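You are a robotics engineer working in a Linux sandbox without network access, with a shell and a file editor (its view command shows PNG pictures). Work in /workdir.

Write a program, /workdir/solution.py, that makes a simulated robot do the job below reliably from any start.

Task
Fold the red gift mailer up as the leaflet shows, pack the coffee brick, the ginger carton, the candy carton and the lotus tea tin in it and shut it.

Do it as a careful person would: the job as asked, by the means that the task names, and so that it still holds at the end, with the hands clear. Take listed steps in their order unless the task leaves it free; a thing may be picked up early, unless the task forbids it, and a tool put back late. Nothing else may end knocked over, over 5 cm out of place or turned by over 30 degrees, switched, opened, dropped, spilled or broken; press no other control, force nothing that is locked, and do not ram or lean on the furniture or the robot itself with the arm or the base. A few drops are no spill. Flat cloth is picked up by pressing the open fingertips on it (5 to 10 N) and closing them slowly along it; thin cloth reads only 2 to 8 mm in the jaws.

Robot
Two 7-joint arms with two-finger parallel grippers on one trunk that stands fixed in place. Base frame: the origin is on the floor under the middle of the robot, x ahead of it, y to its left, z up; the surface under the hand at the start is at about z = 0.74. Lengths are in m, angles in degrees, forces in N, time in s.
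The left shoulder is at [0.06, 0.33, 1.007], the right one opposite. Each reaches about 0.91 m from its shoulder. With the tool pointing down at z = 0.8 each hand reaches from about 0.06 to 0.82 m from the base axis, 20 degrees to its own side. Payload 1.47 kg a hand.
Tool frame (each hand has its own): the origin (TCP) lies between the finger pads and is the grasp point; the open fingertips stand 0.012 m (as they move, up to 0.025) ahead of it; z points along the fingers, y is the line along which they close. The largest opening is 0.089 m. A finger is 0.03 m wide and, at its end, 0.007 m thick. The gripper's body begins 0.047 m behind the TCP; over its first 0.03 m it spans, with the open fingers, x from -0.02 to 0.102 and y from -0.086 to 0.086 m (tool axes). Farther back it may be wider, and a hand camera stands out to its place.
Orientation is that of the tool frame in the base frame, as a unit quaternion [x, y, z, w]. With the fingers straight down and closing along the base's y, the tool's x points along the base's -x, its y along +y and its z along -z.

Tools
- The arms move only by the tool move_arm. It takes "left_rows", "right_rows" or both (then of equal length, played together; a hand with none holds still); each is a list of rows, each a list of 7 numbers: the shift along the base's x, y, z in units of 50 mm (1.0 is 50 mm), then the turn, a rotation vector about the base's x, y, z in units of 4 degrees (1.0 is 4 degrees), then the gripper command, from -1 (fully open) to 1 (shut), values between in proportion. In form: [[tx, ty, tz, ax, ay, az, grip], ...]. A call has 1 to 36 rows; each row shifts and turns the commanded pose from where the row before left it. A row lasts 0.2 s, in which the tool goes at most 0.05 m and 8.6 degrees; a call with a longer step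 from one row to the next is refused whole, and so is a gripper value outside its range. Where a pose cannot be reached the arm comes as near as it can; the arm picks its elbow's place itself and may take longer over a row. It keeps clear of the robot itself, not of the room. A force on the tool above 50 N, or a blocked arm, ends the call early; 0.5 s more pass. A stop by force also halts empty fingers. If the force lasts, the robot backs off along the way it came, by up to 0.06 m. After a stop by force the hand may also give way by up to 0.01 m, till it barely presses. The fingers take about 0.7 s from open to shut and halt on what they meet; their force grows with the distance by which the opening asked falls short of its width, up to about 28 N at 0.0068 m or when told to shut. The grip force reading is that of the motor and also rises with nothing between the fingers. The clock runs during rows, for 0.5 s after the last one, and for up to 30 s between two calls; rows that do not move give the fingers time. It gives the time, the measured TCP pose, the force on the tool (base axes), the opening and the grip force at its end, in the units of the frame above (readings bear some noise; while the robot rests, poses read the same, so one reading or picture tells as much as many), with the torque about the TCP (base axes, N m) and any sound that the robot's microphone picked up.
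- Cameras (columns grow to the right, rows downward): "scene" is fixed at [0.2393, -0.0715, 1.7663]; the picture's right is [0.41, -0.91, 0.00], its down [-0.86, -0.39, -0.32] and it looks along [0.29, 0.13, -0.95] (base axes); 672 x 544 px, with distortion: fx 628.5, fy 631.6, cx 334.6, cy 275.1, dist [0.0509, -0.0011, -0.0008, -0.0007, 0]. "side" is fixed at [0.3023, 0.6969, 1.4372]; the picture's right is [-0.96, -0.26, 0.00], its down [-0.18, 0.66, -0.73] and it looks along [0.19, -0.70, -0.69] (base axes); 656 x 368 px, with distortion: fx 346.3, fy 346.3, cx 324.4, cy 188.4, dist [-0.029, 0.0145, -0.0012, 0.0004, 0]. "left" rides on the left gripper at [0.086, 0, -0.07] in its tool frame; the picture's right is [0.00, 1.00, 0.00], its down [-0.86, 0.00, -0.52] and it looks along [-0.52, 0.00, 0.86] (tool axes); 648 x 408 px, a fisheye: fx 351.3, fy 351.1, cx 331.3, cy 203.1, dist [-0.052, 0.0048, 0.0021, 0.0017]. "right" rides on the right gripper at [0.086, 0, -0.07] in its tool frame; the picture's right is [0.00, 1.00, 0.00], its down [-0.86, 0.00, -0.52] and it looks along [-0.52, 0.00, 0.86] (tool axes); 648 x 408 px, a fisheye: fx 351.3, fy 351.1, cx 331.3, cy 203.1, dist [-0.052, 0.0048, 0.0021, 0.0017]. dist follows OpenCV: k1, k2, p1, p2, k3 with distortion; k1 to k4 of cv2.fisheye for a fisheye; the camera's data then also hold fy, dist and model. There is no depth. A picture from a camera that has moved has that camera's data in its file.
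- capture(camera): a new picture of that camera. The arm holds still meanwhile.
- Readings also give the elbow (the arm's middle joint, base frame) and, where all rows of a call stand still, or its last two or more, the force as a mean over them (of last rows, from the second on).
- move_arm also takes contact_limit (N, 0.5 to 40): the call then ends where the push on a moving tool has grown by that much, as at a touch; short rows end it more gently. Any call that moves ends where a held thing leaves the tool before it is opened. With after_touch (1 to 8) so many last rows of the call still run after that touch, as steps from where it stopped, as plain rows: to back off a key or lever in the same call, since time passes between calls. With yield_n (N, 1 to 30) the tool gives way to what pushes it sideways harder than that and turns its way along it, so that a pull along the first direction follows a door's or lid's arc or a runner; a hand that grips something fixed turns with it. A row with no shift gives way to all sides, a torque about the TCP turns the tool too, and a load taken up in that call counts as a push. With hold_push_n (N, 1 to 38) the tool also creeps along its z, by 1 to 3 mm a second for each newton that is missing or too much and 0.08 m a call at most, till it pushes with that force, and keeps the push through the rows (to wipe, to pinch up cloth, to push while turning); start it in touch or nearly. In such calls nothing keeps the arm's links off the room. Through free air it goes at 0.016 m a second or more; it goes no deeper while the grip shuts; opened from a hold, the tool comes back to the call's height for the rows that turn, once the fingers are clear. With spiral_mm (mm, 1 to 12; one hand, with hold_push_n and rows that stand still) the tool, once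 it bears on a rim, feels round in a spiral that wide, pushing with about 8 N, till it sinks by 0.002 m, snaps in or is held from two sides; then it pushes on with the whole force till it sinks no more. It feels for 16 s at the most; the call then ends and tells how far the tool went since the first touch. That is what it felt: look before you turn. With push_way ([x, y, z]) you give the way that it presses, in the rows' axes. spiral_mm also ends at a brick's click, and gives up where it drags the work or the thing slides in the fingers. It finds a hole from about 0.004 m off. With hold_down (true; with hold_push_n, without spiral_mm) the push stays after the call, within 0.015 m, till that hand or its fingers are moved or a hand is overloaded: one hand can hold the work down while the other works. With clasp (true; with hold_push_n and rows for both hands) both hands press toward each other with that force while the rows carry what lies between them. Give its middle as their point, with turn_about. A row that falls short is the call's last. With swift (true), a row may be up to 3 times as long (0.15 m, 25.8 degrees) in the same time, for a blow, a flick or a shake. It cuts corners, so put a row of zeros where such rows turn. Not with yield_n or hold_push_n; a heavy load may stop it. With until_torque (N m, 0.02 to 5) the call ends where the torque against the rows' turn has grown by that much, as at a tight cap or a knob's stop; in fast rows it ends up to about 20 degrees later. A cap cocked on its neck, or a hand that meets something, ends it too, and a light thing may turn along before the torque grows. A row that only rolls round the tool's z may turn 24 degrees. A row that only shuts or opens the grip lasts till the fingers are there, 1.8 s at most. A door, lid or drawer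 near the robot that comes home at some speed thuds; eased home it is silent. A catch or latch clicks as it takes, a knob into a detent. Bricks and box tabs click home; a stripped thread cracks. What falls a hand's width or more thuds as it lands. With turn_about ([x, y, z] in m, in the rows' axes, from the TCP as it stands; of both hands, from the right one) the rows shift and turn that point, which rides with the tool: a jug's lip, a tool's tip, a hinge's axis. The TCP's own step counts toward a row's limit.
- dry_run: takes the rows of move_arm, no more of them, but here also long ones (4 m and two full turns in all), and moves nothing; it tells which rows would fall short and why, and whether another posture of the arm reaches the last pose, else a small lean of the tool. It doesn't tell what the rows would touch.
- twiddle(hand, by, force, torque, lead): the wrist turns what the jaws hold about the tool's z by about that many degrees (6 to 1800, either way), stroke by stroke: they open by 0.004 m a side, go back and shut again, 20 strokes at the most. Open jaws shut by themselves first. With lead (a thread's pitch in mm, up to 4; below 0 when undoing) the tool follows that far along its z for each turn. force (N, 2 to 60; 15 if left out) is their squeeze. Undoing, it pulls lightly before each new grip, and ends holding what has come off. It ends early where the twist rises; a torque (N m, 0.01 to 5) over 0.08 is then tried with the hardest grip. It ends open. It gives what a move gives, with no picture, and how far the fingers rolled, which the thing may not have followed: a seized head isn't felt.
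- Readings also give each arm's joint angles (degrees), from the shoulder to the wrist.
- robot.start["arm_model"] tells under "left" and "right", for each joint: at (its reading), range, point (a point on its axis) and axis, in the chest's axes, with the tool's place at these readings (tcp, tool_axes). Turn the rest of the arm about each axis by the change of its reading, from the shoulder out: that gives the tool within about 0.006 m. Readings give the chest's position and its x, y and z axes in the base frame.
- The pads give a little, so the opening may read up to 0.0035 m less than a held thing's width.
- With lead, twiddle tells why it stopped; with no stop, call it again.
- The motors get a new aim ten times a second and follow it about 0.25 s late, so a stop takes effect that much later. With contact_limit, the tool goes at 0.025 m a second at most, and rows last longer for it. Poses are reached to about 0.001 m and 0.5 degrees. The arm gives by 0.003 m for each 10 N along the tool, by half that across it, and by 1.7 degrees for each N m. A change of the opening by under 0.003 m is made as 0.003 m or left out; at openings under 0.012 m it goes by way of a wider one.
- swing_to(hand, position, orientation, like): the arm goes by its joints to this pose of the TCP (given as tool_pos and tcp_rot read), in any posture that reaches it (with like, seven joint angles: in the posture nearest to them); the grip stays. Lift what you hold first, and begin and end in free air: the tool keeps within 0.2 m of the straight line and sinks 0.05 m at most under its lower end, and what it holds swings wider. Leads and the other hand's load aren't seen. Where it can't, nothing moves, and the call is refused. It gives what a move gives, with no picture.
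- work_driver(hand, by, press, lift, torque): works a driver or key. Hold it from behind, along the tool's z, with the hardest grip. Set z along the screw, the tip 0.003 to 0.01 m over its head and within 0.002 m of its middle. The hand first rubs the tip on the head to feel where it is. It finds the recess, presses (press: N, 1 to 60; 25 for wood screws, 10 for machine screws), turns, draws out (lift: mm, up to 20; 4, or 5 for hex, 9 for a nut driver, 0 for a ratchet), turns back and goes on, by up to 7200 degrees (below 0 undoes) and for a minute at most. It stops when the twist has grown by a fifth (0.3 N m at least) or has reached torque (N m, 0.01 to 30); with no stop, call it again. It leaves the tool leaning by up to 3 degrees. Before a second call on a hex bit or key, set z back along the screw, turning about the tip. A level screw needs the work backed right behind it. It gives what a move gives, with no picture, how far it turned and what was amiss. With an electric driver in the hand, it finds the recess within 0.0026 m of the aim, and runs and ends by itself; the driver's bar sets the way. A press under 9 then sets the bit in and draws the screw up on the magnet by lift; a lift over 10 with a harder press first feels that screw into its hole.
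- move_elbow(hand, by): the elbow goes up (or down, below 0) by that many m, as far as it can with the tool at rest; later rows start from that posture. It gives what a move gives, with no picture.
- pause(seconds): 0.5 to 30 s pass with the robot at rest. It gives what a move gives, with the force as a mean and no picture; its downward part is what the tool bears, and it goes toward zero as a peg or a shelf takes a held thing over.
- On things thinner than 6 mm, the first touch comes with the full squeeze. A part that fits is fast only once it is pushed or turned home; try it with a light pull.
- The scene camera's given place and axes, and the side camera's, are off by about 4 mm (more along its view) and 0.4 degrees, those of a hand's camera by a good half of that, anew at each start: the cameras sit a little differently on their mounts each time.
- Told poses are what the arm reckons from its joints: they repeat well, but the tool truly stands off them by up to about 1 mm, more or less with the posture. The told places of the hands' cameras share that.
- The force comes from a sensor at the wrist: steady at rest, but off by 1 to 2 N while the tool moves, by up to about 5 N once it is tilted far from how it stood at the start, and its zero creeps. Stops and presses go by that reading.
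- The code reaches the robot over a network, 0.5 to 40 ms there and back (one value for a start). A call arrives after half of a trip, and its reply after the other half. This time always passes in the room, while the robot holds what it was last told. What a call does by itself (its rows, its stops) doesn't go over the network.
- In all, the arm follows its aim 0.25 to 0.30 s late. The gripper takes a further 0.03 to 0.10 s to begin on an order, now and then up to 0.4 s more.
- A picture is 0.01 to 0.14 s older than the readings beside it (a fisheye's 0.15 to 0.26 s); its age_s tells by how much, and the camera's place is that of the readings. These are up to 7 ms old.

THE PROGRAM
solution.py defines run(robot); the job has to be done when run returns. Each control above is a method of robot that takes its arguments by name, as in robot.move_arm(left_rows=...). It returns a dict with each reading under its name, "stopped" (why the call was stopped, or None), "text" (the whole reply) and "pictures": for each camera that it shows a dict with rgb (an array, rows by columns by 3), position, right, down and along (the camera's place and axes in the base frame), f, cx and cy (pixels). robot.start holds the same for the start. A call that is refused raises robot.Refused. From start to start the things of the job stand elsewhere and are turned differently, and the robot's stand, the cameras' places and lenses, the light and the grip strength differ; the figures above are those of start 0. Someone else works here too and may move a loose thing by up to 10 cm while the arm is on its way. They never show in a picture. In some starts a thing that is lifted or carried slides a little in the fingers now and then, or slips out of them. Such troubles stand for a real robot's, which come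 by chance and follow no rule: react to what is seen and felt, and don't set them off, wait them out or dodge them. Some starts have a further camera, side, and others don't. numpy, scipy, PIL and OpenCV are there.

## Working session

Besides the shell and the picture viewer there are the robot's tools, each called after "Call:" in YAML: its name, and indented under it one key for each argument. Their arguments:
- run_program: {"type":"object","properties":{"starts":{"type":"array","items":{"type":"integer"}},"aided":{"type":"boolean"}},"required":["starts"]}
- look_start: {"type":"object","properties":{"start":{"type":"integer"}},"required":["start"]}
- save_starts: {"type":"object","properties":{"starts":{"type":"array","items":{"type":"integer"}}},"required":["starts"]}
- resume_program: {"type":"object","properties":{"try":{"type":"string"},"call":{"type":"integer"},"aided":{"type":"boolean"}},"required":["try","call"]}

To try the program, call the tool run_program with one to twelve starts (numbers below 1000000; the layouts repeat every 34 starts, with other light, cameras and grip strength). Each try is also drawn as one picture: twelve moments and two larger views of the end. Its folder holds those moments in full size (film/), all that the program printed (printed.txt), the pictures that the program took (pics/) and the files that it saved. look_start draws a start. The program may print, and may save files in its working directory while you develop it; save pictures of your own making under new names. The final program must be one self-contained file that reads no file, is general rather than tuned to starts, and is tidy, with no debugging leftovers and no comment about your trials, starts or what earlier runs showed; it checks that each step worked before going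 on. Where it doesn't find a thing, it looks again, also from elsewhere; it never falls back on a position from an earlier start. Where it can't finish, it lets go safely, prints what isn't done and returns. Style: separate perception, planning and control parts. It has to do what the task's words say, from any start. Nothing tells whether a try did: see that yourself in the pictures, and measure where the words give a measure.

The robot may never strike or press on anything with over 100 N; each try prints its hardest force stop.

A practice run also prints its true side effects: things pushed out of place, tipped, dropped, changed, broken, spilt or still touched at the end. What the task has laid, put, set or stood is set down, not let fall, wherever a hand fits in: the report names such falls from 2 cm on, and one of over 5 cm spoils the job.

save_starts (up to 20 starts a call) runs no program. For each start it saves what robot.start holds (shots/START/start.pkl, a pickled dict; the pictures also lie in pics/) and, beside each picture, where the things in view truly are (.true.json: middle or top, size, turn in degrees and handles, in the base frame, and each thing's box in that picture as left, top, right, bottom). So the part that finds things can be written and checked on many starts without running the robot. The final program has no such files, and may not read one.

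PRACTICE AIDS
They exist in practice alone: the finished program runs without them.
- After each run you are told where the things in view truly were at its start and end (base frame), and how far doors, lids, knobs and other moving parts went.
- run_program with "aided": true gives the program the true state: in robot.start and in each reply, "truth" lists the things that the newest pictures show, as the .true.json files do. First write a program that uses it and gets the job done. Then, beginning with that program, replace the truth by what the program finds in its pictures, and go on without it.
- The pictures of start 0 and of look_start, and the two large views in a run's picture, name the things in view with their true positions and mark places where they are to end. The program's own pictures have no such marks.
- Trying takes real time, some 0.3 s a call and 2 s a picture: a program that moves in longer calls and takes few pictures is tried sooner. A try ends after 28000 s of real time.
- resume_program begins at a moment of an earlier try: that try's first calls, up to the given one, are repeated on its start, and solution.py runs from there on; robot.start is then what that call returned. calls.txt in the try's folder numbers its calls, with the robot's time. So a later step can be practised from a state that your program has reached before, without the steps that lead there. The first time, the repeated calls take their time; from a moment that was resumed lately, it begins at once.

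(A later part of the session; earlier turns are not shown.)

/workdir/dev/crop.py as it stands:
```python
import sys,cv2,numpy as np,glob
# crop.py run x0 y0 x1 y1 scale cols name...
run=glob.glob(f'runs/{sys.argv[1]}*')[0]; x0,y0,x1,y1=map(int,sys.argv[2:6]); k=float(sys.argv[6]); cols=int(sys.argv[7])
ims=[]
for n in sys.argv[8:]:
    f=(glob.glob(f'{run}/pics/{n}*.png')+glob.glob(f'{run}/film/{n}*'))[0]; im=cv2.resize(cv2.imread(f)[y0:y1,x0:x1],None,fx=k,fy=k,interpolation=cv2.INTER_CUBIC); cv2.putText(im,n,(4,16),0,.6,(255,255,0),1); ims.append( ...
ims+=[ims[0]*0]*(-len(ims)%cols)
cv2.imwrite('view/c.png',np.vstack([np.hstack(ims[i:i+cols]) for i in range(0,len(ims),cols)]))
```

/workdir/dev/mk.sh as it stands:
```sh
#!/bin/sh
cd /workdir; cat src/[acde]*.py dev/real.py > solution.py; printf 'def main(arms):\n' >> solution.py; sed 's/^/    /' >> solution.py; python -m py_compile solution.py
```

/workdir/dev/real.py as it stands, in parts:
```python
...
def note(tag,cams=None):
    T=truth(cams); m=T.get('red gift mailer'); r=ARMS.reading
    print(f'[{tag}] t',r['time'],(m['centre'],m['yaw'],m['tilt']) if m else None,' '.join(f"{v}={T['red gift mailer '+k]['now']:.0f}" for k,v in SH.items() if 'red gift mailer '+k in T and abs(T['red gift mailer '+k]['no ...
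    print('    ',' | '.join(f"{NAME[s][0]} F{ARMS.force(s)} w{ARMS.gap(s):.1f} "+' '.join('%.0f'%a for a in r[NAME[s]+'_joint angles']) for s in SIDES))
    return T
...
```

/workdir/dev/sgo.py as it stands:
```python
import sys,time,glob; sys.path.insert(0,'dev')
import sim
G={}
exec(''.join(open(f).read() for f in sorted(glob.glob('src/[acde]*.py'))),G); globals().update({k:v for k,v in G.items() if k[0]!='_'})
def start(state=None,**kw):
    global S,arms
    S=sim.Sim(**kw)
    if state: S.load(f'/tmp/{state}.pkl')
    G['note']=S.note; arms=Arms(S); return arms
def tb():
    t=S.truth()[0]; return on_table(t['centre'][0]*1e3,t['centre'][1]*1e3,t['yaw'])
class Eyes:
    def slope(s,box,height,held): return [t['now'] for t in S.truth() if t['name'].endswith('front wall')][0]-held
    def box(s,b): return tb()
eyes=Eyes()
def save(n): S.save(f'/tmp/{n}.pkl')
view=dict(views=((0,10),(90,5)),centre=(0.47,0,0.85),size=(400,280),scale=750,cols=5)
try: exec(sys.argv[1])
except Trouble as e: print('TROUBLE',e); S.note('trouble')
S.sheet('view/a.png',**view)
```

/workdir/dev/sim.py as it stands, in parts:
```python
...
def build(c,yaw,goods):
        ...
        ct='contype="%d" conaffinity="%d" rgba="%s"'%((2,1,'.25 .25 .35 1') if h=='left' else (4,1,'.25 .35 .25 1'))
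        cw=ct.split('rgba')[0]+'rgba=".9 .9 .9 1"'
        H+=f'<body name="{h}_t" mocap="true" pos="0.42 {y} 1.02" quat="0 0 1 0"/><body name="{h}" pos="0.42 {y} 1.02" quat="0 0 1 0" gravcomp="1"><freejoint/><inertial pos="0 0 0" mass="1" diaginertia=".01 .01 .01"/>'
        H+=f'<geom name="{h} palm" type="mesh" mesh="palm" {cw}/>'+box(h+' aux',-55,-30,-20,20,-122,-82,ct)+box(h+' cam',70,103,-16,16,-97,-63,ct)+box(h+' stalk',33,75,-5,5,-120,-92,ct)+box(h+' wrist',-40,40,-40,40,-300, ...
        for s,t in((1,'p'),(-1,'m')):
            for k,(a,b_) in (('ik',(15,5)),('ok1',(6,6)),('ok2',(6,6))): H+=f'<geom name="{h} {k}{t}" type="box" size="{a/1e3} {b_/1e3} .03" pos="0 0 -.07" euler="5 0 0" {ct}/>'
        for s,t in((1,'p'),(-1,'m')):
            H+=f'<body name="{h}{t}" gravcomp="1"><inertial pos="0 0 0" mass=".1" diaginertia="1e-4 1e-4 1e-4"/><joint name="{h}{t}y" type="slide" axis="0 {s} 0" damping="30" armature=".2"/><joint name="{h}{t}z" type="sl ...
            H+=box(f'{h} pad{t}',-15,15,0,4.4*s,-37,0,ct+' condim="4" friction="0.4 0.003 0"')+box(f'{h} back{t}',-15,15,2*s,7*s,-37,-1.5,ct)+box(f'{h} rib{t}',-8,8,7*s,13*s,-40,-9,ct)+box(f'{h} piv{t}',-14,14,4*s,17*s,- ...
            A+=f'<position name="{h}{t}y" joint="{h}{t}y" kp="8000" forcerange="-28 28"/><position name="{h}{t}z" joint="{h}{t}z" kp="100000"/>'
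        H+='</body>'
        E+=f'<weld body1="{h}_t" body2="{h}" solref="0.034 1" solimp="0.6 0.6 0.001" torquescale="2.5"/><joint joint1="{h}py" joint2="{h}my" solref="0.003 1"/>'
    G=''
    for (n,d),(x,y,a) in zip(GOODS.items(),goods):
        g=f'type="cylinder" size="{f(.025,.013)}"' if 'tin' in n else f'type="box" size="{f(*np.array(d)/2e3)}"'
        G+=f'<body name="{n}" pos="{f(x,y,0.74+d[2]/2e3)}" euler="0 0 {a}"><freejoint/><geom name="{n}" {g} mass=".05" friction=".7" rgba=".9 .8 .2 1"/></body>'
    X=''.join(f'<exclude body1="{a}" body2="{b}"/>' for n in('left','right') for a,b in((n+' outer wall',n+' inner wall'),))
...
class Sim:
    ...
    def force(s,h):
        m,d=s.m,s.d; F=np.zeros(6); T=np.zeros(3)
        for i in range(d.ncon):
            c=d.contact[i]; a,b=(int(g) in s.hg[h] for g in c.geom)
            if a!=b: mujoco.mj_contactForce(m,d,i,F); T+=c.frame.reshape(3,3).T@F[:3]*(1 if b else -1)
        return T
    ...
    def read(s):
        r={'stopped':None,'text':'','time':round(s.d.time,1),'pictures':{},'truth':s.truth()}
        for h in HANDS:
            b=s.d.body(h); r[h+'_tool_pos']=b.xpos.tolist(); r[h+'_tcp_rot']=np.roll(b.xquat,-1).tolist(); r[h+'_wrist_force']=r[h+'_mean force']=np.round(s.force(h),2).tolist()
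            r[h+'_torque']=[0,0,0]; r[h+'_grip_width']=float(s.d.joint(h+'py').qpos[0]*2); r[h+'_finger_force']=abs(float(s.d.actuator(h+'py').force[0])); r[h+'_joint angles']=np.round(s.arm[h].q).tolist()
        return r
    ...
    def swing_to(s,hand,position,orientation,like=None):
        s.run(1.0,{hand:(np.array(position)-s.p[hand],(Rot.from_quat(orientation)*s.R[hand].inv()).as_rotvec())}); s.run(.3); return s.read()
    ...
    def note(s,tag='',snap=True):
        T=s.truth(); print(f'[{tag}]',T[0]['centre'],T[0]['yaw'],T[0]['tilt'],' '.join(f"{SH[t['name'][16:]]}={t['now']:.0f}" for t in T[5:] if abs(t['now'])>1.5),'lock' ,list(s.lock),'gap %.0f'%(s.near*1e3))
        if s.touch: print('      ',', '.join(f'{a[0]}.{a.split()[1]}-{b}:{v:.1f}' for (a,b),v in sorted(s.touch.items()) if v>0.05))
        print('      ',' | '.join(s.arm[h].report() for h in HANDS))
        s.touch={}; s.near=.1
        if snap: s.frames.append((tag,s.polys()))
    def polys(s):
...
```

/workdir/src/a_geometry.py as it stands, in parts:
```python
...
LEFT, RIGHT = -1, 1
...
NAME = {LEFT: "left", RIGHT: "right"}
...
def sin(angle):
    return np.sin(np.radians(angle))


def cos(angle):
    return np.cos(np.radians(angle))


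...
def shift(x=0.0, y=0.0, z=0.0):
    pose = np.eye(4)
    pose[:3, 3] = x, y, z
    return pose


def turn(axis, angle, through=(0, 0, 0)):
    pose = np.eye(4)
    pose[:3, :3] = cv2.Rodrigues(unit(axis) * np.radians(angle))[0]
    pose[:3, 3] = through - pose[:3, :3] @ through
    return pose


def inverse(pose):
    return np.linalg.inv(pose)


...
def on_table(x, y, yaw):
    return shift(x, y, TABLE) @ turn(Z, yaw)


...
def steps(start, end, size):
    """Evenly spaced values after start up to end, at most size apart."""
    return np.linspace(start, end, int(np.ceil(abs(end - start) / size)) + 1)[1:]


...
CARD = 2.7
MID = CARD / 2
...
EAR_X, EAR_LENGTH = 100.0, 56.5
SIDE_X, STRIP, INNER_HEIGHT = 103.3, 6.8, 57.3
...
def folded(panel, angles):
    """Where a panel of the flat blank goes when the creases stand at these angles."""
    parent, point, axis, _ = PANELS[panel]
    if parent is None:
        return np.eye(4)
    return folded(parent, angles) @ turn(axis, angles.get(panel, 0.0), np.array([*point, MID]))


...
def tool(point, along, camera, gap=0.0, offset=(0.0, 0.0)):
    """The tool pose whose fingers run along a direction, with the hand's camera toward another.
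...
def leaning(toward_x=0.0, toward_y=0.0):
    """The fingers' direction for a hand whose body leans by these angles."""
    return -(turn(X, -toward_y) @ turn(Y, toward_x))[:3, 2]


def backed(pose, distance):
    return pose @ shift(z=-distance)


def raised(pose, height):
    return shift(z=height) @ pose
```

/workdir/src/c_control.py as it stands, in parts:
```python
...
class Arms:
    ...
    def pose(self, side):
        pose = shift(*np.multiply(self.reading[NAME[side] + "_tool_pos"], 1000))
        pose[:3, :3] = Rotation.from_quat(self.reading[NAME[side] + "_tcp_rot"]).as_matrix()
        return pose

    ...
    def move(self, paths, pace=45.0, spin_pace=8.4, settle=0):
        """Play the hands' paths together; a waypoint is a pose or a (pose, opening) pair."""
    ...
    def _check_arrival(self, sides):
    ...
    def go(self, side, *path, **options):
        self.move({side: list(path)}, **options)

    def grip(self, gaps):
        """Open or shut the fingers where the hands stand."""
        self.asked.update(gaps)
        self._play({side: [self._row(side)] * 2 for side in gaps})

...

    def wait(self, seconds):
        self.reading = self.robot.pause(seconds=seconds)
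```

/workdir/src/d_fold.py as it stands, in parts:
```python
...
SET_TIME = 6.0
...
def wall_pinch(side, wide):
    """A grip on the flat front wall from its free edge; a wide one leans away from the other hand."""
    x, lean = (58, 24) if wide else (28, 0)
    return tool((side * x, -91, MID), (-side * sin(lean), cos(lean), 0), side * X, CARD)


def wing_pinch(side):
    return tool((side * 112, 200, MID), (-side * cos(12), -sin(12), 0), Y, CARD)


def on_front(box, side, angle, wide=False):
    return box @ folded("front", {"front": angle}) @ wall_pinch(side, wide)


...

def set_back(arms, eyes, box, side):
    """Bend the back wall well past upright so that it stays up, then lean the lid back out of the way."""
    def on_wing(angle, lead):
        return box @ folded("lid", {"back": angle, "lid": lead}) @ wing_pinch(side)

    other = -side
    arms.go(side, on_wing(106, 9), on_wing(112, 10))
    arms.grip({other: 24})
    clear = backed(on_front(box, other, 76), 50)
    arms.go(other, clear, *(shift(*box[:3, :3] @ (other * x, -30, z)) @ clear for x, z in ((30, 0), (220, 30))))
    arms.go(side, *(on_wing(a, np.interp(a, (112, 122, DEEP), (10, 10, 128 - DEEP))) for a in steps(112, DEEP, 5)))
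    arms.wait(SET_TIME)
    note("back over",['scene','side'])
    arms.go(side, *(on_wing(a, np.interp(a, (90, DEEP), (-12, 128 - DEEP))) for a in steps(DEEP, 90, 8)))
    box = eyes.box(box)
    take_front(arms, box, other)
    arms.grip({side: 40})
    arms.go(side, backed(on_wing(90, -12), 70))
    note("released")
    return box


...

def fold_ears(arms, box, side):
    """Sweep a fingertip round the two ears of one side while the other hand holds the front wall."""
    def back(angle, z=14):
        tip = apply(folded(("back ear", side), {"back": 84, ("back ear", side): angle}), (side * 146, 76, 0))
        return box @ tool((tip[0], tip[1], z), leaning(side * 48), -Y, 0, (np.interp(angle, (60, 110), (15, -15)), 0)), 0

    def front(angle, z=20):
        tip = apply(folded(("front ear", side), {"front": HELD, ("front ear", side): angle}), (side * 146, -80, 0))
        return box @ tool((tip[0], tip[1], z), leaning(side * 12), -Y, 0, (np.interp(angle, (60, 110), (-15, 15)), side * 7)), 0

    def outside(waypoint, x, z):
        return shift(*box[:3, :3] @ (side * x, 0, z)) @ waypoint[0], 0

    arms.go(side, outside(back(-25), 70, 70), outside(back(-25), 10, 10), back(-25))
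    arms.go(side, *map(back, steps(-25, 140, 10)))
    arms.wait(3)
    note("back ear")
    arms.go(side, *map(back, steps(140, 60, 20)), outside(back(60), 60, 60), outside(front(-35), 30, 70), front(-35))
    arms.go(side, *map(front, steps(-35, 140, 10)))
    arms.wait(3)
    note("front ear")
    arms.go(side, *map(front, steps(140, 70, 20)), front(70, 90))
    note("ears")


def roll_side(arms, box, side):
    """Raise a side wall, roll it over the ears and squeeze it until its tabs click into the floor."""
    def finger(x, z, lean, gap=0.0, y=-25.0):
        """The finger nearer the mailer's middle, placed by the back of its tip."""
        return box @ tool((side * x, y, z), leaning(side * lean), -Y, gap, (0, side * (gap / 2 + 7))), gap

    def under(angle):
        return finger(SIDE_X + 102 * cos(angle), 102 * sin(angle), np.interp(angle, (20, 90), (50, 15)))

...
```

```bash
cd /workdir; tail -10 runs/035_start0/calls.txt; python dev/crop.py 035 150 0 500 408 1.3 4 115 121 127 143; dev/mk.sh <<'EOF'
global CAMS
CAMS=['side','right']
arms.asked[LEFT]=0; arms.asked[RIGHT]=7
for i in range(6):
    arms.go(RIGHT,raised(arms.aim[RIGHT],-2),settle=1); note('down')
    if np.linalg.norm(arms.force(RIGHT))>45: break
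arms.grip({RIGHT:24}); note('open'); arms.go(RIGHT,raised(arms.aim[RIGHT],80)); note('up',['scene','side','right'])
EOF
```

```text
107 142.9 s move_arm
108 142.9 s capture
109 142.9 s capture
110 144.5 s move_arm
111 144.5 s capture
112 144.5 s capture
113 146.1 s move_arm
114 147.2 s move_arm
115 147.2 s capture
116 147.2 s capture
```

View /workdir/view/c.png

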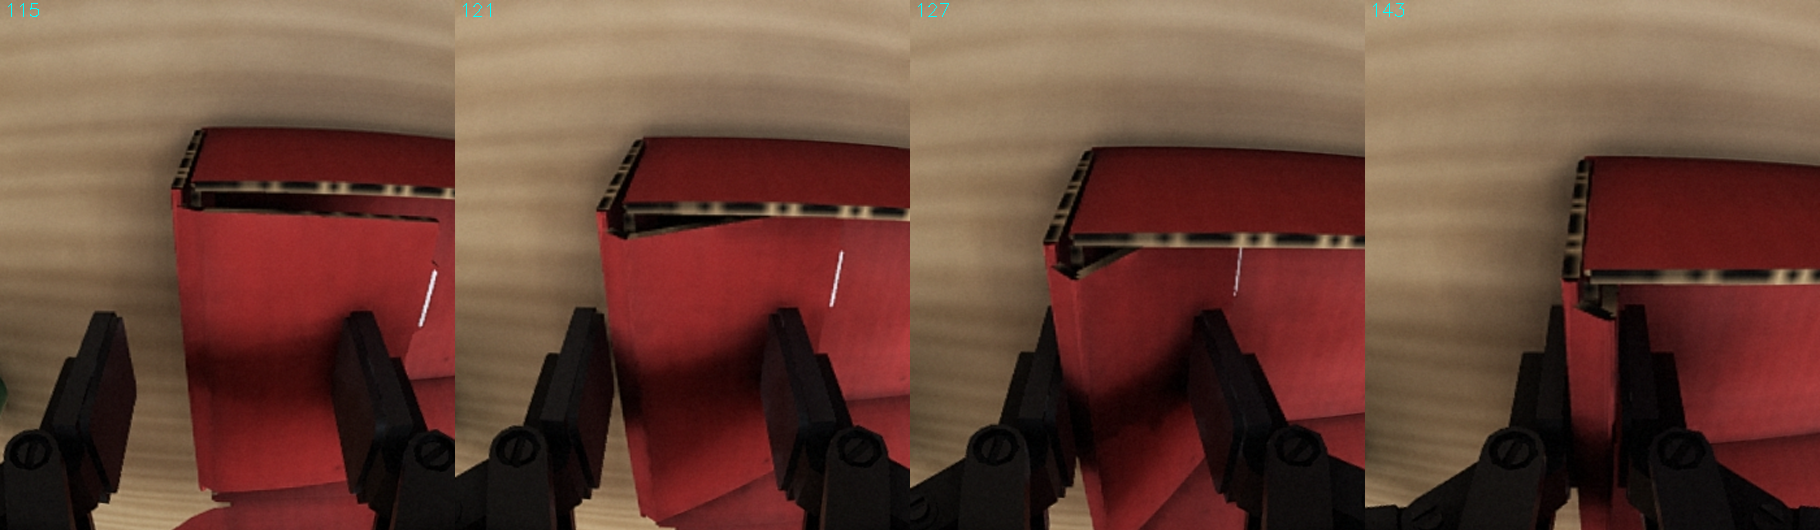

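Call:
resume_program:
  try: "035_start0"
  call: 110
  aided: true

```text
start 0: the program ran to its end; ended at 153 s after 24 calls; force stops 0; side effects: tet box front is still touched; picture: runs/036_start0/film.png
truly, at the start (base frame, m): red gift mailer middle [0.429, 0.037, 0.741], turned -93.0 degrees; coffee brick middle [0.416, 0.361, 0.753], turned -22.0 degrees; red gift mailer inside top [0.433, 0.037, 0.743], turned -93.0 degrees; ginger carton middle [0.571, 0.282, 0.752], turned -132.0 degrees; candy carton middle [0.409, -0.353, 0.751], turned 60.0 degrees; lotus tea tin middle [0.6, -0.232, 0.753], turned 126.0 degrees; red gift mailer right inner wall middle [0.419, -0.161, 0.741], turned to 0.0 degrees (shut 90.0, open 0.0); red gift mailer right wall top middle [0.421, -0.129, 0.741], turned to 0.0 degrees (shut 90.0, open 0.0); red gift mailer right outer wall middle [0.422, -0.096, 0.741], turned to -0.0 degrees (shut 90.0, open 0.0); red gift mailer right front ear middle [0.334, -0.086, 0.741], turned to -0.0 degrees (shut 90.0, open 0.0); red gift mailer right back ear middle [0.511, -0.094, 0.741], turned to 0.0 degrees (shut 90.0, open 0.0); red gift mailer left wall top middle [0.437, 0.202, 0.741], turned to 0.0 degrees (shut 90.0, open 0.0); red gift mailer left inner wall middle [0.438, 0.235, 0.741], turned to 0.0 degrees (shut 90.0, open 0.0); red gift mailer left outer wall middle [0.435, 0.17, 0.741], turned to -0.0 degrees (shut 90.0, open 0.0); red gift mailer left front ear middle [0.346, 0.168, 0.741], turned to -0.0 degrees (shut 90.0, open 0.0); red gift mailer left back ear middle [0.524, 0.159, 0.741], turned to 0.0 degrees (shut 90.0, open 0.0)
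truly, at the end (base frame, m): red gift mailer middle [0.499, 0.012, 0.743], turned -91.0 degrees; coffee brick middle [0.416, 0.361, 0.753], turned -22.0 degrees; red gift mailer inside top [0.503, 0.012, 0.744], turned -91.0 degrees; ginger carton middle [0.571, 0.282, 0.752], turned -132.0 degrees; candy carton middle [0.409, -0.353, 0.751], turned 60.0 degrees; lotus tea tin middle [0.569, -0.233, 0.753], turned 125.0 degrees; red gift mailer right inner wall middle [0.497, -0.103, 0.808], turned to 69.7 degrees (shut 90.0, open 0.0); red gift mailer left front ear middle [0.439, 0.14, 0.772], turned to -1.0 degrees (shut 90.0, open 0.0); red gift mailer front wall middle [0.437, 0.013, 0.772], turned to 88.0 degrees (shut 90.0, open 0.0); red gift mailer right wall top middle [0.497, -0.128, 0.791], turned to 32.2 degrees (shut 90.0, open 0.0); red gift mailer right front ear middle [0.462, -0.089, 0.771], turned to 85.4 degrees (shut 90.0, open 0.0); red gift mailer right outer wall middle [0.497, -0.11, 0.765], turned to 51.3 degrees (shut 90.0, open 0.0); red gift mailer right back ear middle [0.535, -0.093, 0.773], turned to 80.4 degrees (shut 90.0, open 0.0); red gift mailer right lid wing middle [0.577, -0.103, 0.859], turned to -0.6 degrees (shut 90.0, open 0.0); red gift mailer left outer wall middle [0.501, 0.145, 0.744], turned to 0.7 degrees (shut 90.0, open 0.0); red gift mailer left wall top middle [0.501, 0.178, 0.745], turned to 0.5 degrees (shut 90.0, open 0.0)
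truly, parts that move: red gift mailer right inner wall turns from 90 (shut) to 0 (open) degrees: 0 at the start, 0 to 122.1 on the way, 69.7 at the end; red gift mailer right wall top turns from 90 (shut) to 0 (open) degrees: 0 at the start, 0 to 63.5 on the way, 32.2 at the end; red gift mailer right outer wall turns from 90 (shut) to 0 (open) degrees: -0 at the start, -0 to 90.5 on the way, 51.3 at the end; red gift mailer right front ear turns from 90 (shut) to 0 (open) degrees: -0 at the start, -0 to 90 on the way, 85.4 at the end; red gift mailer right back ear turns from 90 (shut) to 0 (open) degrees: 0 at the start, 0 to 96.9 on the way, 80.4 at the end; red gift mailer left wall top turns from 90 (shut) to 0 (open) degrees: 0 at the start, 0 to 0.5 on the way, 0.5 at the end; red gift mailer left inner wall turns from 90 (shut) to 0 (open) degrees: 0 at the start, 0 to 0.3 on the way, 0.3 at the end; red gift mailer left outer wall turns from 90 (shut) to 0 (open) degrees: -0 at the start, -0 to 2.3 on the way, 0.7 at the end
[down] t 145.4 ([0.499, 0.012, 0.743], -91.0, 1) F=88 Ro=90 Rt=58 Ri=121 rf=90 rb=90
     l F[ 1.4 -1.3 -0.7] w2.9 36 11 -6 139 54 26 71 | r F[-1.1 -0.9 12.9] w9.1 148 -45 -113 120 -54 53 -113
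[down] t 146.4 ([0.499, 0.012, 0.743], -91.0, 1) F=88 Ro=90 Rt=60 Ri=120 rf=90 rb=90
     l F[ 1.1 -1.2 -0.7] w2.9 36 11 -6 139 54 26 71 | r F[-2.1 -1.8 16.7] w9.1 148 -45 -113 120 -54 53 -113
[down] t 147.3 ([0.499, 0.012, 0.743], -91.0, 1) F=88 Ro=90 Rt=61 Ri=119 rf=90 rb=90
     l F[ 0.9 -1.1 -0.9] w2.9 36 11 -6 139 54 26 71 | r F[-2.2 -2.1 17.2] w9.1 148 -45 -113 120 -54 53 -113
[down] t 148.3 ([0.499, 0.013, 0.743], -91.0, 1) F=88 Ro=90 Rt=61 Ri=119 rf=90 rb=90
     l F[ 0.8 -0.6 -0.8] w3.2 36 11 -6 139 54 26 71 | r F[-1.7 -2.1 17.4] w9.1 148 -45 -114 120 -54 53 -113
[down] t 149.3 ([0.499, 0.013, 0.743], -91.0, 1) F=88 Ro=90 Rt=61 Ri=118 rf=90 rb=90
     l F[ 1.  -0.2 -0.7] w3.2 36 11 -6 139 54 26 71 | r F[-1.8 -2.1 17.7] w9.1 148 -46 -114 120 -55 53 -113
[down] t 150.2 ([0.499, 0.013, 0.743], -91.0, 1) F=88 B=82 Ro=90 Rt=61 Ri=118 rf=90 rb=90
     l F[ 0.8 -0.3 -0.6] w3.2 36 11 -6 139 54 26 71 | r F[-0.7 -0.9 17.6] w9.1 148 -46 -114 120 -55 53 -113
[open] t 152.2 ([0.499, 0.012, 0.743], -91.0, 1) F=88 B=82 Ro=90 Rt=56 Ri=114 rf=90 rb=90
     l F[ 0.2 -0.5 -0.2] w2.9 36 11 -6 139 54 26 71 | r F[-0.   0.9  1.1] w24.0 148 -46 -114 120 -55 53 -113
TROUBLE the right hand fell short of a pose by 5 mm and 0 degrees
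[trouble] t 153.4 ([0.499, 0.012, 0.743], -91.0, 0) F=88 Ro=51 Rt=32 Ri=70 rf=85 rb=80
     l F[ 0.   0.2 -0.3] w2.9 36 11 -6 139 54 26 71 | r F[ 0.  -0.1  0.2] w23.7 141 -41 -103 119 -47 60 -117
```

```bash
cd /workdir; python - <<'EOF'
s=open('src/d_fold.py').read()
i=s.index('def set_back'); j=s.index('def fold_ears')
s=s[:i]+'''def set_back(arms, box, side):
    """Bend the back wall well past upright so that it stays up; the lid is bent back out of the way."""
    def on_wing(angle, slope):
        return box @ folded("lid", {"back": angle, "lid": slope - angle}) @ wing_pinch(side)

    other = -side
    arms.go(side, on_wing(106, 115), on_wing(112, 122))
    arms.grip({other: 24})
    clear = backed(on_front(box, other, 76), 50)
    arms.go(other, clear, *(shift(*box[:3, :3] @ (other * x, -30, z)) @ clear for x, z in ((30, 0), (130, 20))))
    arms.go(side, *(on_wing(a, np.interp(a, (112, 122, 146), (122, 130, 108))) for a in steps(112, 146, 4)))
    arms.wait(SET_TIME)
    note("back over",['scene','side'])
    arms.go(side, *(on_wing(a, np.interp(a, (110, 146), (84, 108))) for a in steps(146, 110, 8)))
    arms.grip({side: 60})
    arms.go(side, backed(on_wing(100, 78), 70))
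    note("released",['scene','side'])


HELD = 88.0


def take_front(arms, box, side):
    """Pinch the standing front wall from above."""
    grip = on_front(box, side, HELD - 4, True)
    arms.go(side, (backed(grip, 55), 45))
    arms.go(side, grip, pace=25)
    arms.grip({side: 0})
    arms.go(side, on_front(box, side, HELD, True))


def leave(arms, side, gap=30):
    arms.grip({side: gap})
    arms.go(side, backed(arms.aim[side], 65))


'''+s[j:]
i=s.index('def roll_side')
s=s[:i]+'''def take_ears(arms, box, side):
    """Pinch both ears of one side and slide the pinch down, which draws the front and back walls upright."""
    def grip(x, z):
        return box @ tool((side * x, 0, z), -Z, -Y, CARD)

    arms.go(side, (grip(106, 85), 44))
    arms.go(side, grip(106, 26), pace=25)
    arms.go(side, (grip(103, 26), 24), (grip(EAR_X, 26), 12))
    arms.grip({side: 0})
    note("ears pinched",['side','scene',NAME[side]])
    leave(arms, -side)
    for z in 18,12,6,2:
        arms.go(side, grip(EAR_X, z), pace=4, settle=1)
        note("pushed",['side','scene',NAME[side]])
    arms.relax(side)
    note("relaxed",['side','scene',NAME[side]])


def roll_side(arms, box, side):
    """Raise a side wall, roll it over the ears and squeeze it until its tabs click into the floor."""
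    def finger(x, z, lean, gap=0.0, y=-12.0):
        """The finger nearer the mailer's middle, placed by the back of its tip."""
        return box @ tool((side * x, y, z), leaning(side * lean), -Y, gap, (0, side * (gap / 2 + 7))), gap

    def under(angle):
        return finger(SIDE_X + 102 * cos(angle), 102 * sin(angle), np.interp(angle, (20, 90), (50, 15)))

    def over(angle):
        lean, gap = np.interp(angle, (0, 70), (15, 0)), np.interp(angle, (10, 70), (0, 56))
        return finger(SIDE_X - 4 - 43 * sin(angle), 62 + 43 * cos(angle), lean, gap, -5)

    def straddle(inner, outer, z):
        return box @ tool((side * (inner + outer) / 2, -5, z), -Z, -Y, outer - inner), outer - inner

    def tilted(angle):
        return box @ turn(Y, -side * angle, -side * SIDE_X * X) @ inverse(box) @ holding

    other = -side
    holding = arms.aim[other]
    arms.move({other: [tilted(3), tilted(9)], side: [finger(260, 90, 35), finger(255, 25, 50)]})
    arms.go(side, finger(245, 16, 50), finger(208, 16, 50), pace=20)
    note("under")
    arms.move({other: [tilted(a) for a in (6, 3, 1, 0)], side: [under(a) for a in (16, 24, 30, 36)]})
    arms.go(side, *map(under, steps(36, 90, 8)), *map(over, steps(0, 90, 10)))
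    note("over")
    arms.go(side, straddle(63, 119, 52), straddle(65, 109, 48), straddle(68, 108, 36), straddle(74, 108, 27), pace=6)
    note("down")
    arms.go(side, *(straddle(x, 107, z) for x, z in ((79, 23), (84, 20), (89, 18), (93, 17))), settle=1)
    note("nearly")
    arms.go(side, straddle(96.5, 103.5, 17), settle=3)
    note("squeezed")
    arms.go(side, straddle(88, 112, 17), settle=1)
    note("rolled")
'''
open('src/d_fold.py','w').write(s)
s=open('src/c_control.py').read()
s=s.replace('''    def wait(''','''    def relax(self, side):
        """Take the strain out of an arm that bears on something."""
        self.go(side, shift(*(self.pose(side) - self.aim[side])[:3, 3]) @ self.aim[side], settle=1)

    def wait(''')
open('src/c_control.py','w').write(s)
s=open('dev/sim.py').read()
s=s.replace('''if snap: s.frames''','''if snap is not False: s.frames''').replace('friction="0.4 0.003 0"','friction="0.35 0.003 0"')
open('dev/sim.py','w').write(s)
EOF
cat > /tmp/s3.py <<'EOF'
start('up'); set_back(arms,on_table(510,0,-90),RIGHT); box=tb(); take_front(arms,box,LEFT); fold_ears(arms,box,RIGHT); take_front(arms,box,RIGHT); leave(arms,LEFT); fold_ears(arms,box,LEFT); save('ears'); take_ears(arms,box,LEFT); roll_side(arms,box,RIGHT)
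arms.go(RIGHT,(arms.aim[RIGHT],0)); arms.grip({RIGHT:0}); leave(arms,LEFT); roll_side(arms,box,LEFT); save('tray')
view.update(centre=(0.5,0,0.83),views=((0,10),),cols=5)
EOF
time python dev/sgo.py "$(cat /tmp/s3.py)"
```

```text
[back over] [0.5081, 0.0004, 0.7415] -90.0 0 F=77 B=140 L=-31 rf=3 rb=-3 lb=-3 lock [] gap 100
       l.padm-F:29.1, l.padp-F:26.9, r.padm-rw:26.9, r.padp-rw:30.8
       L -60..-43 -71..-54 75..97 129..151 63..80 52..60 76..88 | R 96..105 -93..-85 -108..-103 129..141 -19..-5 23..31 -131..-114
[released] [0.493, 0.0026, 0.7413] -95.4 0 F=77 B=78 L=-10 rf=3 lock [] gap 100
       r.padm-rw:27.2, r.padp-rw:30.7
       L -43 -54 75 151 63 52 76 | R 101..113 -86..-79 -107..-104 109..136 -7..4 28..54 -117..-90
[back ear] [0.4948, 0.0039, 0.7415] -94.9 0 F=88 B=76 L=-10 rf=3 rb=137 lock [] gap 100
       l.padm-F:28.5, l.padp-F:28.1, r.backp-rb:2.0, r.padp-rb:1.1
       L -79..-43 -54..-20 75..106 134..151 63..87 44..63 50..76 | R 103..118 -92..-79 -111..-95 106..133 -70..4 27..60 -148..-90
[front ear] [0.4943, 0.0039, 0.7415] -95.1 0 F=88 B=78 L=-10 rf=140 rb=77 lock [] gap 99
       l.padm-F:28.2, l.padp-F:28.7, r.backp-rb:1.1, r.backp-rf:1.4, r.padp-rb:1.0, r.ribp-rf:2.0
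       L -79 -44 101 134 84 63 53 | R 96..133 -87..-50 -111..-77 125..151 -77..-56 27..61 -143..-100
[ears] [0.4943, 0.0034, 0.7415] -95.1 0 F=88 B=78 L=-10 rf=79 rb=77 lock [] gap 100
       l.padm-F:28.4, l.padp-F:27.9, r.backp-rf:1.2, r.ribp-rf:0.7
       L -79 -44 101 134 84 63 53 | R 119..133 -72..-65 -98..-86 125..133 -77..-65 60..64 -106..-100
[back ear] [0.493, 0.0021, 0.7416] -95.9 0 F=88 B=76 L=-10 rf=79 rb=77 lb=141 lock [] gap 88
       l.backm-lb:2.4, l.padm-F:30.7, l.padm-lb:1.2, l.padp-F:27.9, r.padm-F:30.3, r.padp-F:28.5
       L -135..-72 -72..-44 86..109 97..135 76..106 63..114 53..132 | R 115..124 -77..-64 -99..-86 132..144 -90..-65 44..64 -175..-106 SHORT 36
[front ear] [0.4924, 0.0022, 0.7416] -95.7 0 F=88 B=78 L=-10 rf=79 lf=138 rb=77 lb=79 lock [] gap 98
       l.backm-lb:0.9, l.backm-lf:1.3, l.padm-lb:1.1, l.ribm-lf:1.8, r.padm-F:28.6, r.padp-F:28.2
       L -124..-72 -70..-63 76..109 112..142 75..106 77..111 125..151 | R 124 -74 -98 138 -85 49 -175
[ears] [0.4925, 0.0027, 0.7416] -95.6 0 F=88 B=78 L=-10 rf=79 lf=78 rb=77 lb=79 lock [] gap 100
       l.backm-lf:1.1, l.ribm-lf:0.7, r.padm-F:27.9, r.padp-F:28.3
       L -87..-83 -70..-66 85..96 120..126 77..86 80..87 144..151 | R 124 -74 -98 138 -85 49 -175
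[ears pinched] [0.4925, 0.0026, 0.7416] -95.6 0 F=88 B=77 L=-10 rf=79 lf=90 rb=77 lb=90 lock [] gap 93
       l.padm-lb:15.9, l.padm-lf:11.7, l.padp-lb:15.4, l.padp-lf:13.0, r.padm-F:28.0, r.padp-F:28.1
       L -85..-83 -78..-66 85..93 114..125 74..80 82..88 147..156 | R 124 -74 -98 138 -85 49 -175
[pushed] [0.4928, 0.0022, 0.7413] -95.4 0 F=89 B=79 L=-10 rf=79 lf=90 rb=77 lb=90 lock [] gap 99
       l.padm-lb:16.1, l.padm-lf:12.4, l.padp-lb:15.6, l.padp-lf:13.0, r.padm-F:28.0, r.padp-F:28.0
       L -84 -77 93..94 115 79 81..82 156 | R 116..124 -83..-74 -98..-84 138..141 -86..-80 49..64 -175 SHORT 45
[pushed] [0.4928, 0.0022, 0.7413] -95.4 0 F=92 B=83 L=-10 rf=79 lf=90 rb=77 lb=90 lock [] gap 100
       l.padm-lb:16.0, l.padm-lf:13.2, l.padp-lb:15.5, l.padp-lf:13.9
       L -85 -77 94 115 80 80 156 | R 116 -83 -84 141 -80 64 -175
[pushed] [0.4928, 0.0022, 0.7413] -95.4 0 F=92 B=88 L=-9 rf=79 lf=90 rb=77 lb=90 lock [] gap 100
       l.padm-lb:15.8, l.padm-lf:17.0, l.padp-lb:15.2, l.padp-lf:17.8
       L -85 -77 95 115 80 80 156 | R 116 -83 -84 141 -80 64 -175
[pushed] [0.4929, 0.0021, 0.7413] -95.4 0 F=92 B=91 L=-9 rf=79 lf=90 rb=77 lb=90 lock [] gap 100
       l.padm-lb:15.8, l.padm-lf:17.4, l.padp-lb:15.1, l.padp-lf:18.2
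       L -85 -77 95 115 80 79 156 | R 116 -83 -84 141 -80 64 -175
[relaxed] [0.4937, 0.0017, 0.7415] -95.3 0 F=92 B=91 L=-9 rf=79 lf=90 rb=77 lb=90 lock [] gap 100
       l.padm-lb:16.1, l.padm-lf:12.2, l.padp-lb:15.7, l.padp-lf:12.9
       L -85 -77 95 116 80 79 156 | R 116 -83 -84 141 -80 64 -175
[under] [0.4941, 0.0029, 0.757] -95.2 9 F=92 B=91 L=-9 Lo=8 rf=79 lf=90 rb=77 lb=90 lock [] gap 100
       l.padm-lb:16.0, l.padm-lf:12.3, l.padp-lb:15.6, l.padp-lf:12.5
       L -87..-84 -77..-72 95..97 116..119 80..85 80 150..156 | R 80..116 -92..-82 -109..-84 138..142 -80..-58 43..65 -175..-140 SHORT 29
[over] [0.4939, 0.0018, 0.7413] -95.2 0 F=89 B=88 L=-9 Ro=88 Rt=82 Ri=11 rf=89 lf=90 rb=89 lb=90 lock [] gap 61
       l.padm-lb:16.1, l.padm-lf:14.2, l.padp-lb:16.4, l.padp-lf:14.8, r.backp-Ri:3.1, r.padp-Ri:3.0, r.ribp-Ri:2.6
       L -87..-84 -77..-72 95..97 116..119 80..85 79 150..156 | R 87..139 -90..-59 -109..-88 118..141 -69..-59 43..76 -150..-100
[down] [0.4939, 0.0017, 0.7413] -95.2 0 F=89 B=88 L=-9 Ro=90 Rt=114 Ri=28 rf=90 lf=90 rb=90 lb=90 lock [] gap 60
       l.padm-lb:15.8, l.padm-lf:12.1, l.padp-lb:15.8, l.padp-lf:12.5, r.padm-Ro:3.9, r.padp-Ri:4.6
       L -84 -77 95 116 80 80 156 | R 139..140 -71..-65 -95..-93 118 -75..-69 76..77 -100..-98
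[nearly] [0.4939, 0.0019, 0.7413] -95.3 0 F=89 B=89 L=-9 Ro=89 Rt=104 Ri=65 rf=89 lf=90 rb=89 lb=90 lock [] gap 72
       l.padm-lb:16.0, l.padm-lf:12.4, l.padp-lb:15.8, l.padp-lf:12.8, r.padm-Ro:14.4, r.padp-Ri:19.3
       L -84 -77 95 116 80 80 156 | R 138..140 -72 -96 119..120 -77..-75 76 -99
[squeezed] [0.494, 0.0026, 0.7413] -95.3 0 F=89 B=89 L=-9 Ro=90 Rt=91 Ri=90 rf=89 lf=90 rb=89 lb=90 lock ['right'] gap 87
       l.padm-lb:15.9, l.padm-lf:12.0, l.padp-lb:16.0, l.padp-lf:14.0, r.padm-Ro:24.7, r.padp-Ri:18.4
       L -84 -77 95 116 80 80 156 | R 138 -72 -96 120 -77 76 -99
[rolled] [0.494, 0.0023, 0.7413] -95.2 0 F=90 B=89 L=-9 Ro=90 Rt=90 Ri=90 rf=89 lf=90 rb=89 lb=90 lock ['right'] gap 80
       l.padm-lb:15.4, l.padm-lf:11.8, l.padp-lb:16.0, l.padp-lf:13.1, r.padm-Ro:4.4, r.padp-Ri:4.2
       L -84 -77 95 116 80 80 156 | R 138 -72 -96 120 -77 76 -99
[under] [0.4944, 0.0014, 0.7555] -95.5 8 F=84 B=84 L=-10 Ro=89 Rt=90 Ri=90 rf=89 lf=78 rb=89 lb=79 lock ['right'] gap 73
       l.padm-lb:15.4, l.padm-lf:11.8, l.padp-lb:16.0, l.padp-lf:13.0, r.padm-Ro:28.4, r.padp-Ri:28.1
       L -134..-84 -77..-58 86..107 114..124 75..97 80..114 111..157 | R 130..138 -73..-72 -96 120..125 -77 67..76 -102..-99
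[over] [0.4945, 0.0021, 0.7413] -95.6 0 F=84 B=84 L=-10 Ro=90 Rt=90 Ri=91 Lo=88 Lt=81 Li=11 rf=89 lf=89 rb=89 lb=89 lock ['right'] gap 61
       l.backm-Li:3.3, l.padm-Li:3.3, l.ribm-Li:2.3, r.padm-Ro:29.5, r.padp-Ri:28.1
       L -126..-83 -78..-62 84..105 114..125 77..97 87..113 114..157 | R 130..138 -73..-70 -97 120..125 -77..-76 67..75 -102..-99
[down] [0.4946, 0.0029, 0.7413] -95.5 0 F=85 B=85 L=-10 Ro=90 Rt=90 Ri=90 Lo=88 Lt=93 Li=52 rf=89 lf=89 rb=89 lb=89 lock ['right'] gap 61
       l.padm-Li:4.1, l.padp-Lo:3.6, r.padm-Ro:28.6, r.padp-Ri:28.4
       L -83 -78 87..92 115 78..79 83..87 157 | R 138 -71 -96 120 -76 75 -99
[nearly] [0.4945, 0.0029, 0.7413] -95.5 0 F=85 B=85 L=-10 Ro=90 Rt=90 Ri=90 Lo=89 Lt=93 Li=82 rf=89 lf=89 rb=89 lb=89 lock ['right'] gap 68
       l.padm-Li:4.0, l.padp-Lo:4.3, r.padm-Ro:28.3, r.padp-Ri:28.1
       L -83 -78 92..94 116 79 81..83 156..157 | R 138 -71 -96 120 -76 75 -99
[squeezed] [0.4945, 0.0023, 0.7413] -95.4 0 F=84 B=84 L=-10 Ro=90 Rt=90 Ri=90 Lo=90 Lt=90 Li=90 rf=89 lf=89 rb=89 lb=89 lock ['right', 'left'] gap 83
       l.padm-Li:9.1, l.padp-Lo:9.5, r.padm-Ro:28.5, r.padp-Ri:28.1
       L -84 -77 94 116 80 81 156 | R 138 -71 -96 120 -76 75 -99
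[rolled] [0.4945, 0.0027, 0.7413] -95.5 0 F=84 B=84 L=-10 Ro=90 Rt=90 Ri=90 Lo=90 Lt=90 Li=90 rf=89 lf=89 rb=89 lb=89 lock ['right', 'left'] gap 76
       l.padm-Li:3.9, l.padp-Lo:4.4, r.padm-Ro:28.4, r.padp-Ri:27.9
       L -84 -77 94 116 80 81 156 | R 138 -71 -96 120 -76 75 -99
real	0m18.770s
user	0m18.377s
sys	0m0.205s
```

```bash
cd /workdir; python - <<'EOF'
s=open('src/d_fold.py').read()
s=s.replace('''    x, lean = (58, 24) if wide else (28, 0)
    return tool((side * x, -91, MID), (-side * sin(lean), cos(lean), 0), side * X, CARD)''','''    if wide:
        return tool((side * 58, -91, MID), (-side * sin(24), cos(24), 0), -side * X, CARD)
    return tool((side * 28, -91, MID), Y, side * X, CARD)''')
s=s.replace('''    note("released",['scene','side'])
''','''    note("released",['scene','side'])
    arms.go(other, box @ tool((other * 250, -70, 200), -Z, other * X))
    arms.swing(other, box @ tool((other * 250, -70, 200), -Z, side * X), (110, -55, -85, 125, -45, 65, -45))
    note("swung")
''')
open('src/d_fold.py','w').write(s)
s=open('src/c_control.py').read()
s=s.replace('''    def relax(''','''    def swing(self, side, pose, joints):
        """Go to a pose through free air, into the posture nearest to these joint angles."""
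        self.reading = self.robot.swing_to(
            hand=NAME[side], position=(pose[:3, 3] / 1000).tolist(),
            orientation=Rotation.from_matrix(pose[:3, :3]).as_quat().tolist(), like=[float(a) for a in joints])
        self.aim[side] = pose
        self._check_arrival([side])

    def relax(''')
open('src/c_control.py','w').write(s)
EOF
dev/mk.sh <<'EOF'
global CAMS
CAMS=['side']
set_back(arms,on_table(510,0,-90),RIGHT); box=tb(); take_front(arms,box,LEFT); fold_ears(arms,box,RIGHT); take_front(arms,box,RIGHT); leave(arms,LEFT); fold_ears(arms,box,LEFT); box=tb(); take_ears(arms,box,LEFT); roll_side(arms,box,RIGHT)
note('end',['side','scene','right'])
EOF
python dev/sgo.py "$(cat /tmp/s3.py)" | grep -E '^\[' | cut -c1-150 | head -12
```

```text
[back over] [0.5081, 0.0004, 0.7415] -90.0 0 F=77 B=140 L=-31 rf=3 rb=-3 lb=-3 lock [] gap 100
[released] [0.493, 0.0026, 0.7413] -95.4 0 F=77 B=78 L=-10 rf=3 lock [] gap 100
[swung] [0.493, 0.0026, 0.7413] -95.4 0 F=77 B=78 L=-10 rf=3 lock [] gap 100
[back ear] [0.4935, 0.0035, 0.7414] -95.2 0 F=88 B=76 L=-10 rf=3 rb=139 lock [] gap 100
[front ear] [0.493, 0.0036, 0.7415] -95.4 0 F=88 B=78 L=-10 rf=139 rb=78 lock [] gap 49
[ears] [0.493, 0.0031, 0.7414] -95.4 0 F=88 B=78 L=-10 rf=78 rb=78 lock [] gap 55
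[back ear] [0.4924, 0.0023, 0.7416] -95.7 0 F=88 B=76 L=-10 rf=78 rb=78 lb=140 lock [] gap 0
[front ear] [0.4919, 0.0023, 0.7416] -95.5 0 F=88 B=78 L=-10 rf=78 lf=138 rb=78 lb=79 lock [] gap 49
[ears] [0.492, 0.0028, 0.7416] -95.5 0 F=88 B=78 L=-10 rf=78 lf=77 rb=78 lb=79 lock [] gap 55
[ears pinched] [0.492, 0.0028, 0.7416] -95.5 0 F=88 B=77 L=-10 rf=78 lf=90 rb=78 lb=90 lock [] gap 51
[pushed] [0.492, 0.0027, 0.7413] -95.5 0 F=89 B=79 L=-10 rf=78 lf=90 rb=78 lb=90 lock [] gap 51
[pushed] [0.492, 0.0027, 0.7413] -95.5 0 F=92 B=83 L=-10 rf=78 lf=90 rb=78 lb=90 lock [] gap 78
```

Call:
resume_program:
  try: "032_start0"
  call: 46
  aided: true

```text
start 0: the program ran to its end; ended at 175 s after 79 calls; force stops 0; side effects: tet box left front ear is still touched; picture: runs/037_start0/film.png
truly, at the start (base frame, m): red gift mailer middle [0.429, 0.037, 0.741], turned -93.0 degrees; coffee brick middle [0.416, 0.361, 0.753], turned -22.0 degrees; red gift mailer inside top [0.433, 0.037, 0.743], turned -93.0 degrees; ginger carton middle [0.571, 0.282, 0.752], turned -132.0 degrees; candy carton middle [0.409, -0.353, 0.751], turned 60.0 degrees; lotus tea tin middle [0.6, -0.232, 0.753], turned 126.0 degrees; red gift mailer right inner wall middle [0.419, -0.161, 0.741], turned to 0.0 degrees (shut 90.0, open 0.0); red gift mailer right wall top middle [0.421, -0.129, 0.741], turned to 0.0 degrees (shut 90.0, open 0.0); red gift mailer right outer wall middle [0.422, -0.096, 0.741], turned to -0.0 degrees (shut 90.0, open 0.0); red gift mailer right front ear middle [0.334, -0.086, 0.741], turned to -0.0 degrees (shut 90.0, open 0.0); red gift mailer right back ear middle [0.511, -0.094, 0.741], turned to 0.0 degrees (shut 90.0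, open 0.0); red gift mailer left wall top middle [0.437, 0.202, 0.741], turned to 0.0 degrees (shut 90.0, open 0.0); red gift mailer left inner wall middle [0.438, 0.235, 0.741], turned to 0.0 degrees (shut 90.0, open 0.0); red gift mailer left outer wall middle [0.435, 0.17, 0.741], turned to -0.0 degrees (shut 90.0, open 0.0); red gift mailer left front ear middle [0.346, 0.168, 0.741], turned to -0.0 degrees (shut 90.0, open 0.0); red gift mailer left back ear middle [0.524, 0.159, 0.741], turned to 0.0 degrees (shut 90.0, open 0.0)
truly, at the end (base frame, m): red gift mailer middle [0.491, 0.007, 0.756], turned -91.0 degrees; coffee brick middle [0.416, 0.361, 0.753], turned -22.0 degrees; red gift mailer inside top [0.495, 0.007, 0.758], turned -91.0 degrees; ginger carton middle [0.571, 0.282, 0.752], turned -132.0 degrees; candy carton middle [0.409, -0.353, 0.751], turned 60.0 degrees; lotus tea tin middle [0.578, -0.222, 0.753], turned 159.0 degrees; red gift mailer left front ear middle [0.459, 0.11, 0.769], turned to 89.2 degrees (shut 90.0, open 0.0); red gift mailer right inner wall middle [0.489, -0.189, 0.785], turned to -0.0 degrees (shut 90.0, open 0.0); red gift mailer left outer wall middle [0.492, 0.139, 0.742], turned to 8.2 degrees (shut 90.0, open 0.0); red gift mailer left back ear middle [0.546, 0.119, 0.778], turned to 72.0 degrees (shut 90.0, open 0.0); red gift mailer right wall top middle [0.489, -0.157, 0.78], turned to -0.0 degrees (shut 90.0, open 0.0); red gift mailer left wall top middle [0.492, 0.172, 0.741], turned to 0.0 degrees (shut 90.0, open 0.0); red gift mailer right outer wall middle [0.489, -0.125, 0.775], turned to 0.0 degrees (shut 90.0, open 0.0); red gift mailer left inner wall middle [0.492, 0.204, 0.742], turned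 to -0.0 degrees (shut 90.0, open 0.0); red gift mailer front wall middle [0.431, 0.011, 0.785], turned to 92.1 degrees (shut 90.0, open 0.0); red gift mailer back wall middle [0.567, 0.01, 0.781], turned to 57.9 degrees (shut 90.0, open 0.0)
truly, parts that move: red gift mailer right inner wall turns from 90 (shut) to 0 (open) degrees: 0 at the start, 0 to 0 on the way, -0 at the end; red gift mailer right wall top turns from 90 (shut) to 0 (open) degrees: 0 at the start, 0 to 0 on the way, -0 at the end; red gift mailer right outer wall turns from 90 (shut) to 0 (open) degrees: -0 at the start, -0 to 1 on the way, 0 at the end; red gift mailer right front ear turns from 90 (shut) to 0 (open) degrees: -0 at the start, -16.3 to 143.6 on the way, 81.3 at the end; red gift mailer right back ear turns from 90 (shut) to 0 (open) degrees: 0 at the start, -4.1 to 139.5 on the way, 78.7 at the end; red gift mailer left wall top turns from 90 (shut) to 0 (open) degrees: 0 at the start, 0 to 0 on the way, 0 at the end; red gift mailer left inner wall turns from 90 (shut) to 0 (open) degrees: 0 at the start, 0 to 0 on the way, -0 at the end; red gift mailer left outer wall turns from 90 (shut) to 0 (open) degrees: -0 at the start, -0.2 to 8.3 on the way, 8.2 at the end
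rb=139
     l F[ 0.4  0.  -0. ] w2.9 123 -63 -101 138 -73 40 -18 | r F[-0.4  0.4  0.1] w0.0 125 -74 -113 127 -47 23 -145
[front ear] t 125.9 ([0.494, 0.006, 0.742], -90.0, 0) F=88 B=70 rf=143 rb=79
     l F[-0.6  0.2  0.1] w2.9 123 -63 -101 138 -73 40 -19 | r F[ 0.7 -0.1  0.2] w0.0 145 -43 -115 126 -48 39 -119
[ears] t 127.6 ([0.495, 0.006, 0.742], -90.0, 0) F=87 rf=81 rb=79
     l F[ 0.2  0.  -0.3] w2.9 123 -63 -101 138 -73 40 -18 | r F[-0.3 -0.4  0. ] w0.0 122 -38 -96 132 -39 46 -127
[back ear] t 146.5 ([0.492, 0.005, 0.742], -91.0, 0) F=88 B=57 rf=81 rb=79 lb=128
     l F[-0.9  0.2 -0.3] w0.0 115 -97 -104 124 -73 43 -134 | r F[ 0.9 -0.1  0.6] w3.2 143 -27 -117 143 -9 13 -59
[front ear] t 157.3 ([0.491, 0.006, 0.742], -90.0, 0) F=88 B=57 rf=81 lf=136 rb=79 lb=72
     l F[ 0.8  0.1 -0.2] w0.0 132 -70 -99 124 -74 61 -108 | r F[-0.5 -0.1  0.4] w3.2 143 -27 -116 143 -9 14 -60
[ears] t 159.1 ([0.491, 0.006, 0.742], -90.0, 0) F=88 rf=81 lf=77 rb=79 lb=72
     l F[ 0.1 -0.1 -0.4] w0.0 119 -67 -86 130 -65 67 -114 | r F[0.3 0.5 0.3] w2.9 143 -27 -116 143 -9 14 -60
[ears pinched] t 163.3 ([0.491, 0.006, 0.742], -91.0, 0) F=88 rf=81 lf=89 rb=79 lb=72
     l F[ 0.1 -0.5 -0.1] w3.2 138 -63 -100 119 -70 70 -108 | r F[0.1 0.6 0.3] w2.9 143 -27 -116 143 -9 13 -60
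[pushed] t 166.5 ([0.491, 0.006, 0.741], -91.0, 0) F=91 B=58 rf=81 lf=90 rb=79 lb=72
     l F[1.6 0.8 7.3] w3.2 139 -63 -100 119 -70 70 -109 | r F[0.1 0.3 0. ] w30.1 115 -23 -90 145 -3 24 -64
[pushed] t 167.7 ([0.491, 0.006, 0.741], -91.0, 0) F=92 B=58 rf=81 lf=90 rb=79 lb=72
     l F[-0.2  3.1 16.6] w3.2 139 -64 -100 119 -70 69 -109 | r F[0.3 0.3 0. ] w30.1 115 -23 -90 145 -3 24 -64
[pushed] t 168.9 ([0.491, 0.006, 0.741], -91.0, 0) F=92 B=58 rf=81 lf=90 rb=79 lb=72
     l F[-3.8  7.7 29.2] w3.2 139 -64 -100 118 -70 69 -109 | r F[0.4 0.4 0.1] w30.1 115 -23 -90 145 -3 24 -64
[pushed] t 169.9 ([0.491, 0.006, 0.741], -91.0, 0) F=92 B=58 rf=81 lf=90 rb=79 lb=72
     l F[-6.1 10.5 37.4] w3.2 139 -64 -100 118 -70 69 -109 | r F[0.3 0.4 0.1] w30.1 115 -23 -90 145 -3 24 -64
[relaxed] t 170.9 ([0.49, 0.006, 0.741], -90.0, 0) F=92 B=58 rf=81 lf=90 rb=79 lb=72
     l F[ 0.2 -0.1  0. ] w3.2 139 -63 -100 119 -70 69 -108 | r F[0.3 0.4 0. ] w30.1 115 -23 -90 145 -3 24 -64
TROUBLE the right hand fell short of a pose by 5 mm and 1 degrees
[trouble] t 175.2 ([0.491, 0.007, 0.756], -91.0, 8) F=92 B=58 Lo=8 lf=89 lb=72
     l F[-0.1 -0.4  0.6] w2.9 131 -68 -98 123 -72 63 -111 | r F[ 0.4  0.4 -0.1] w0.0 96 -82 -109 134 -47 41 -160
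```

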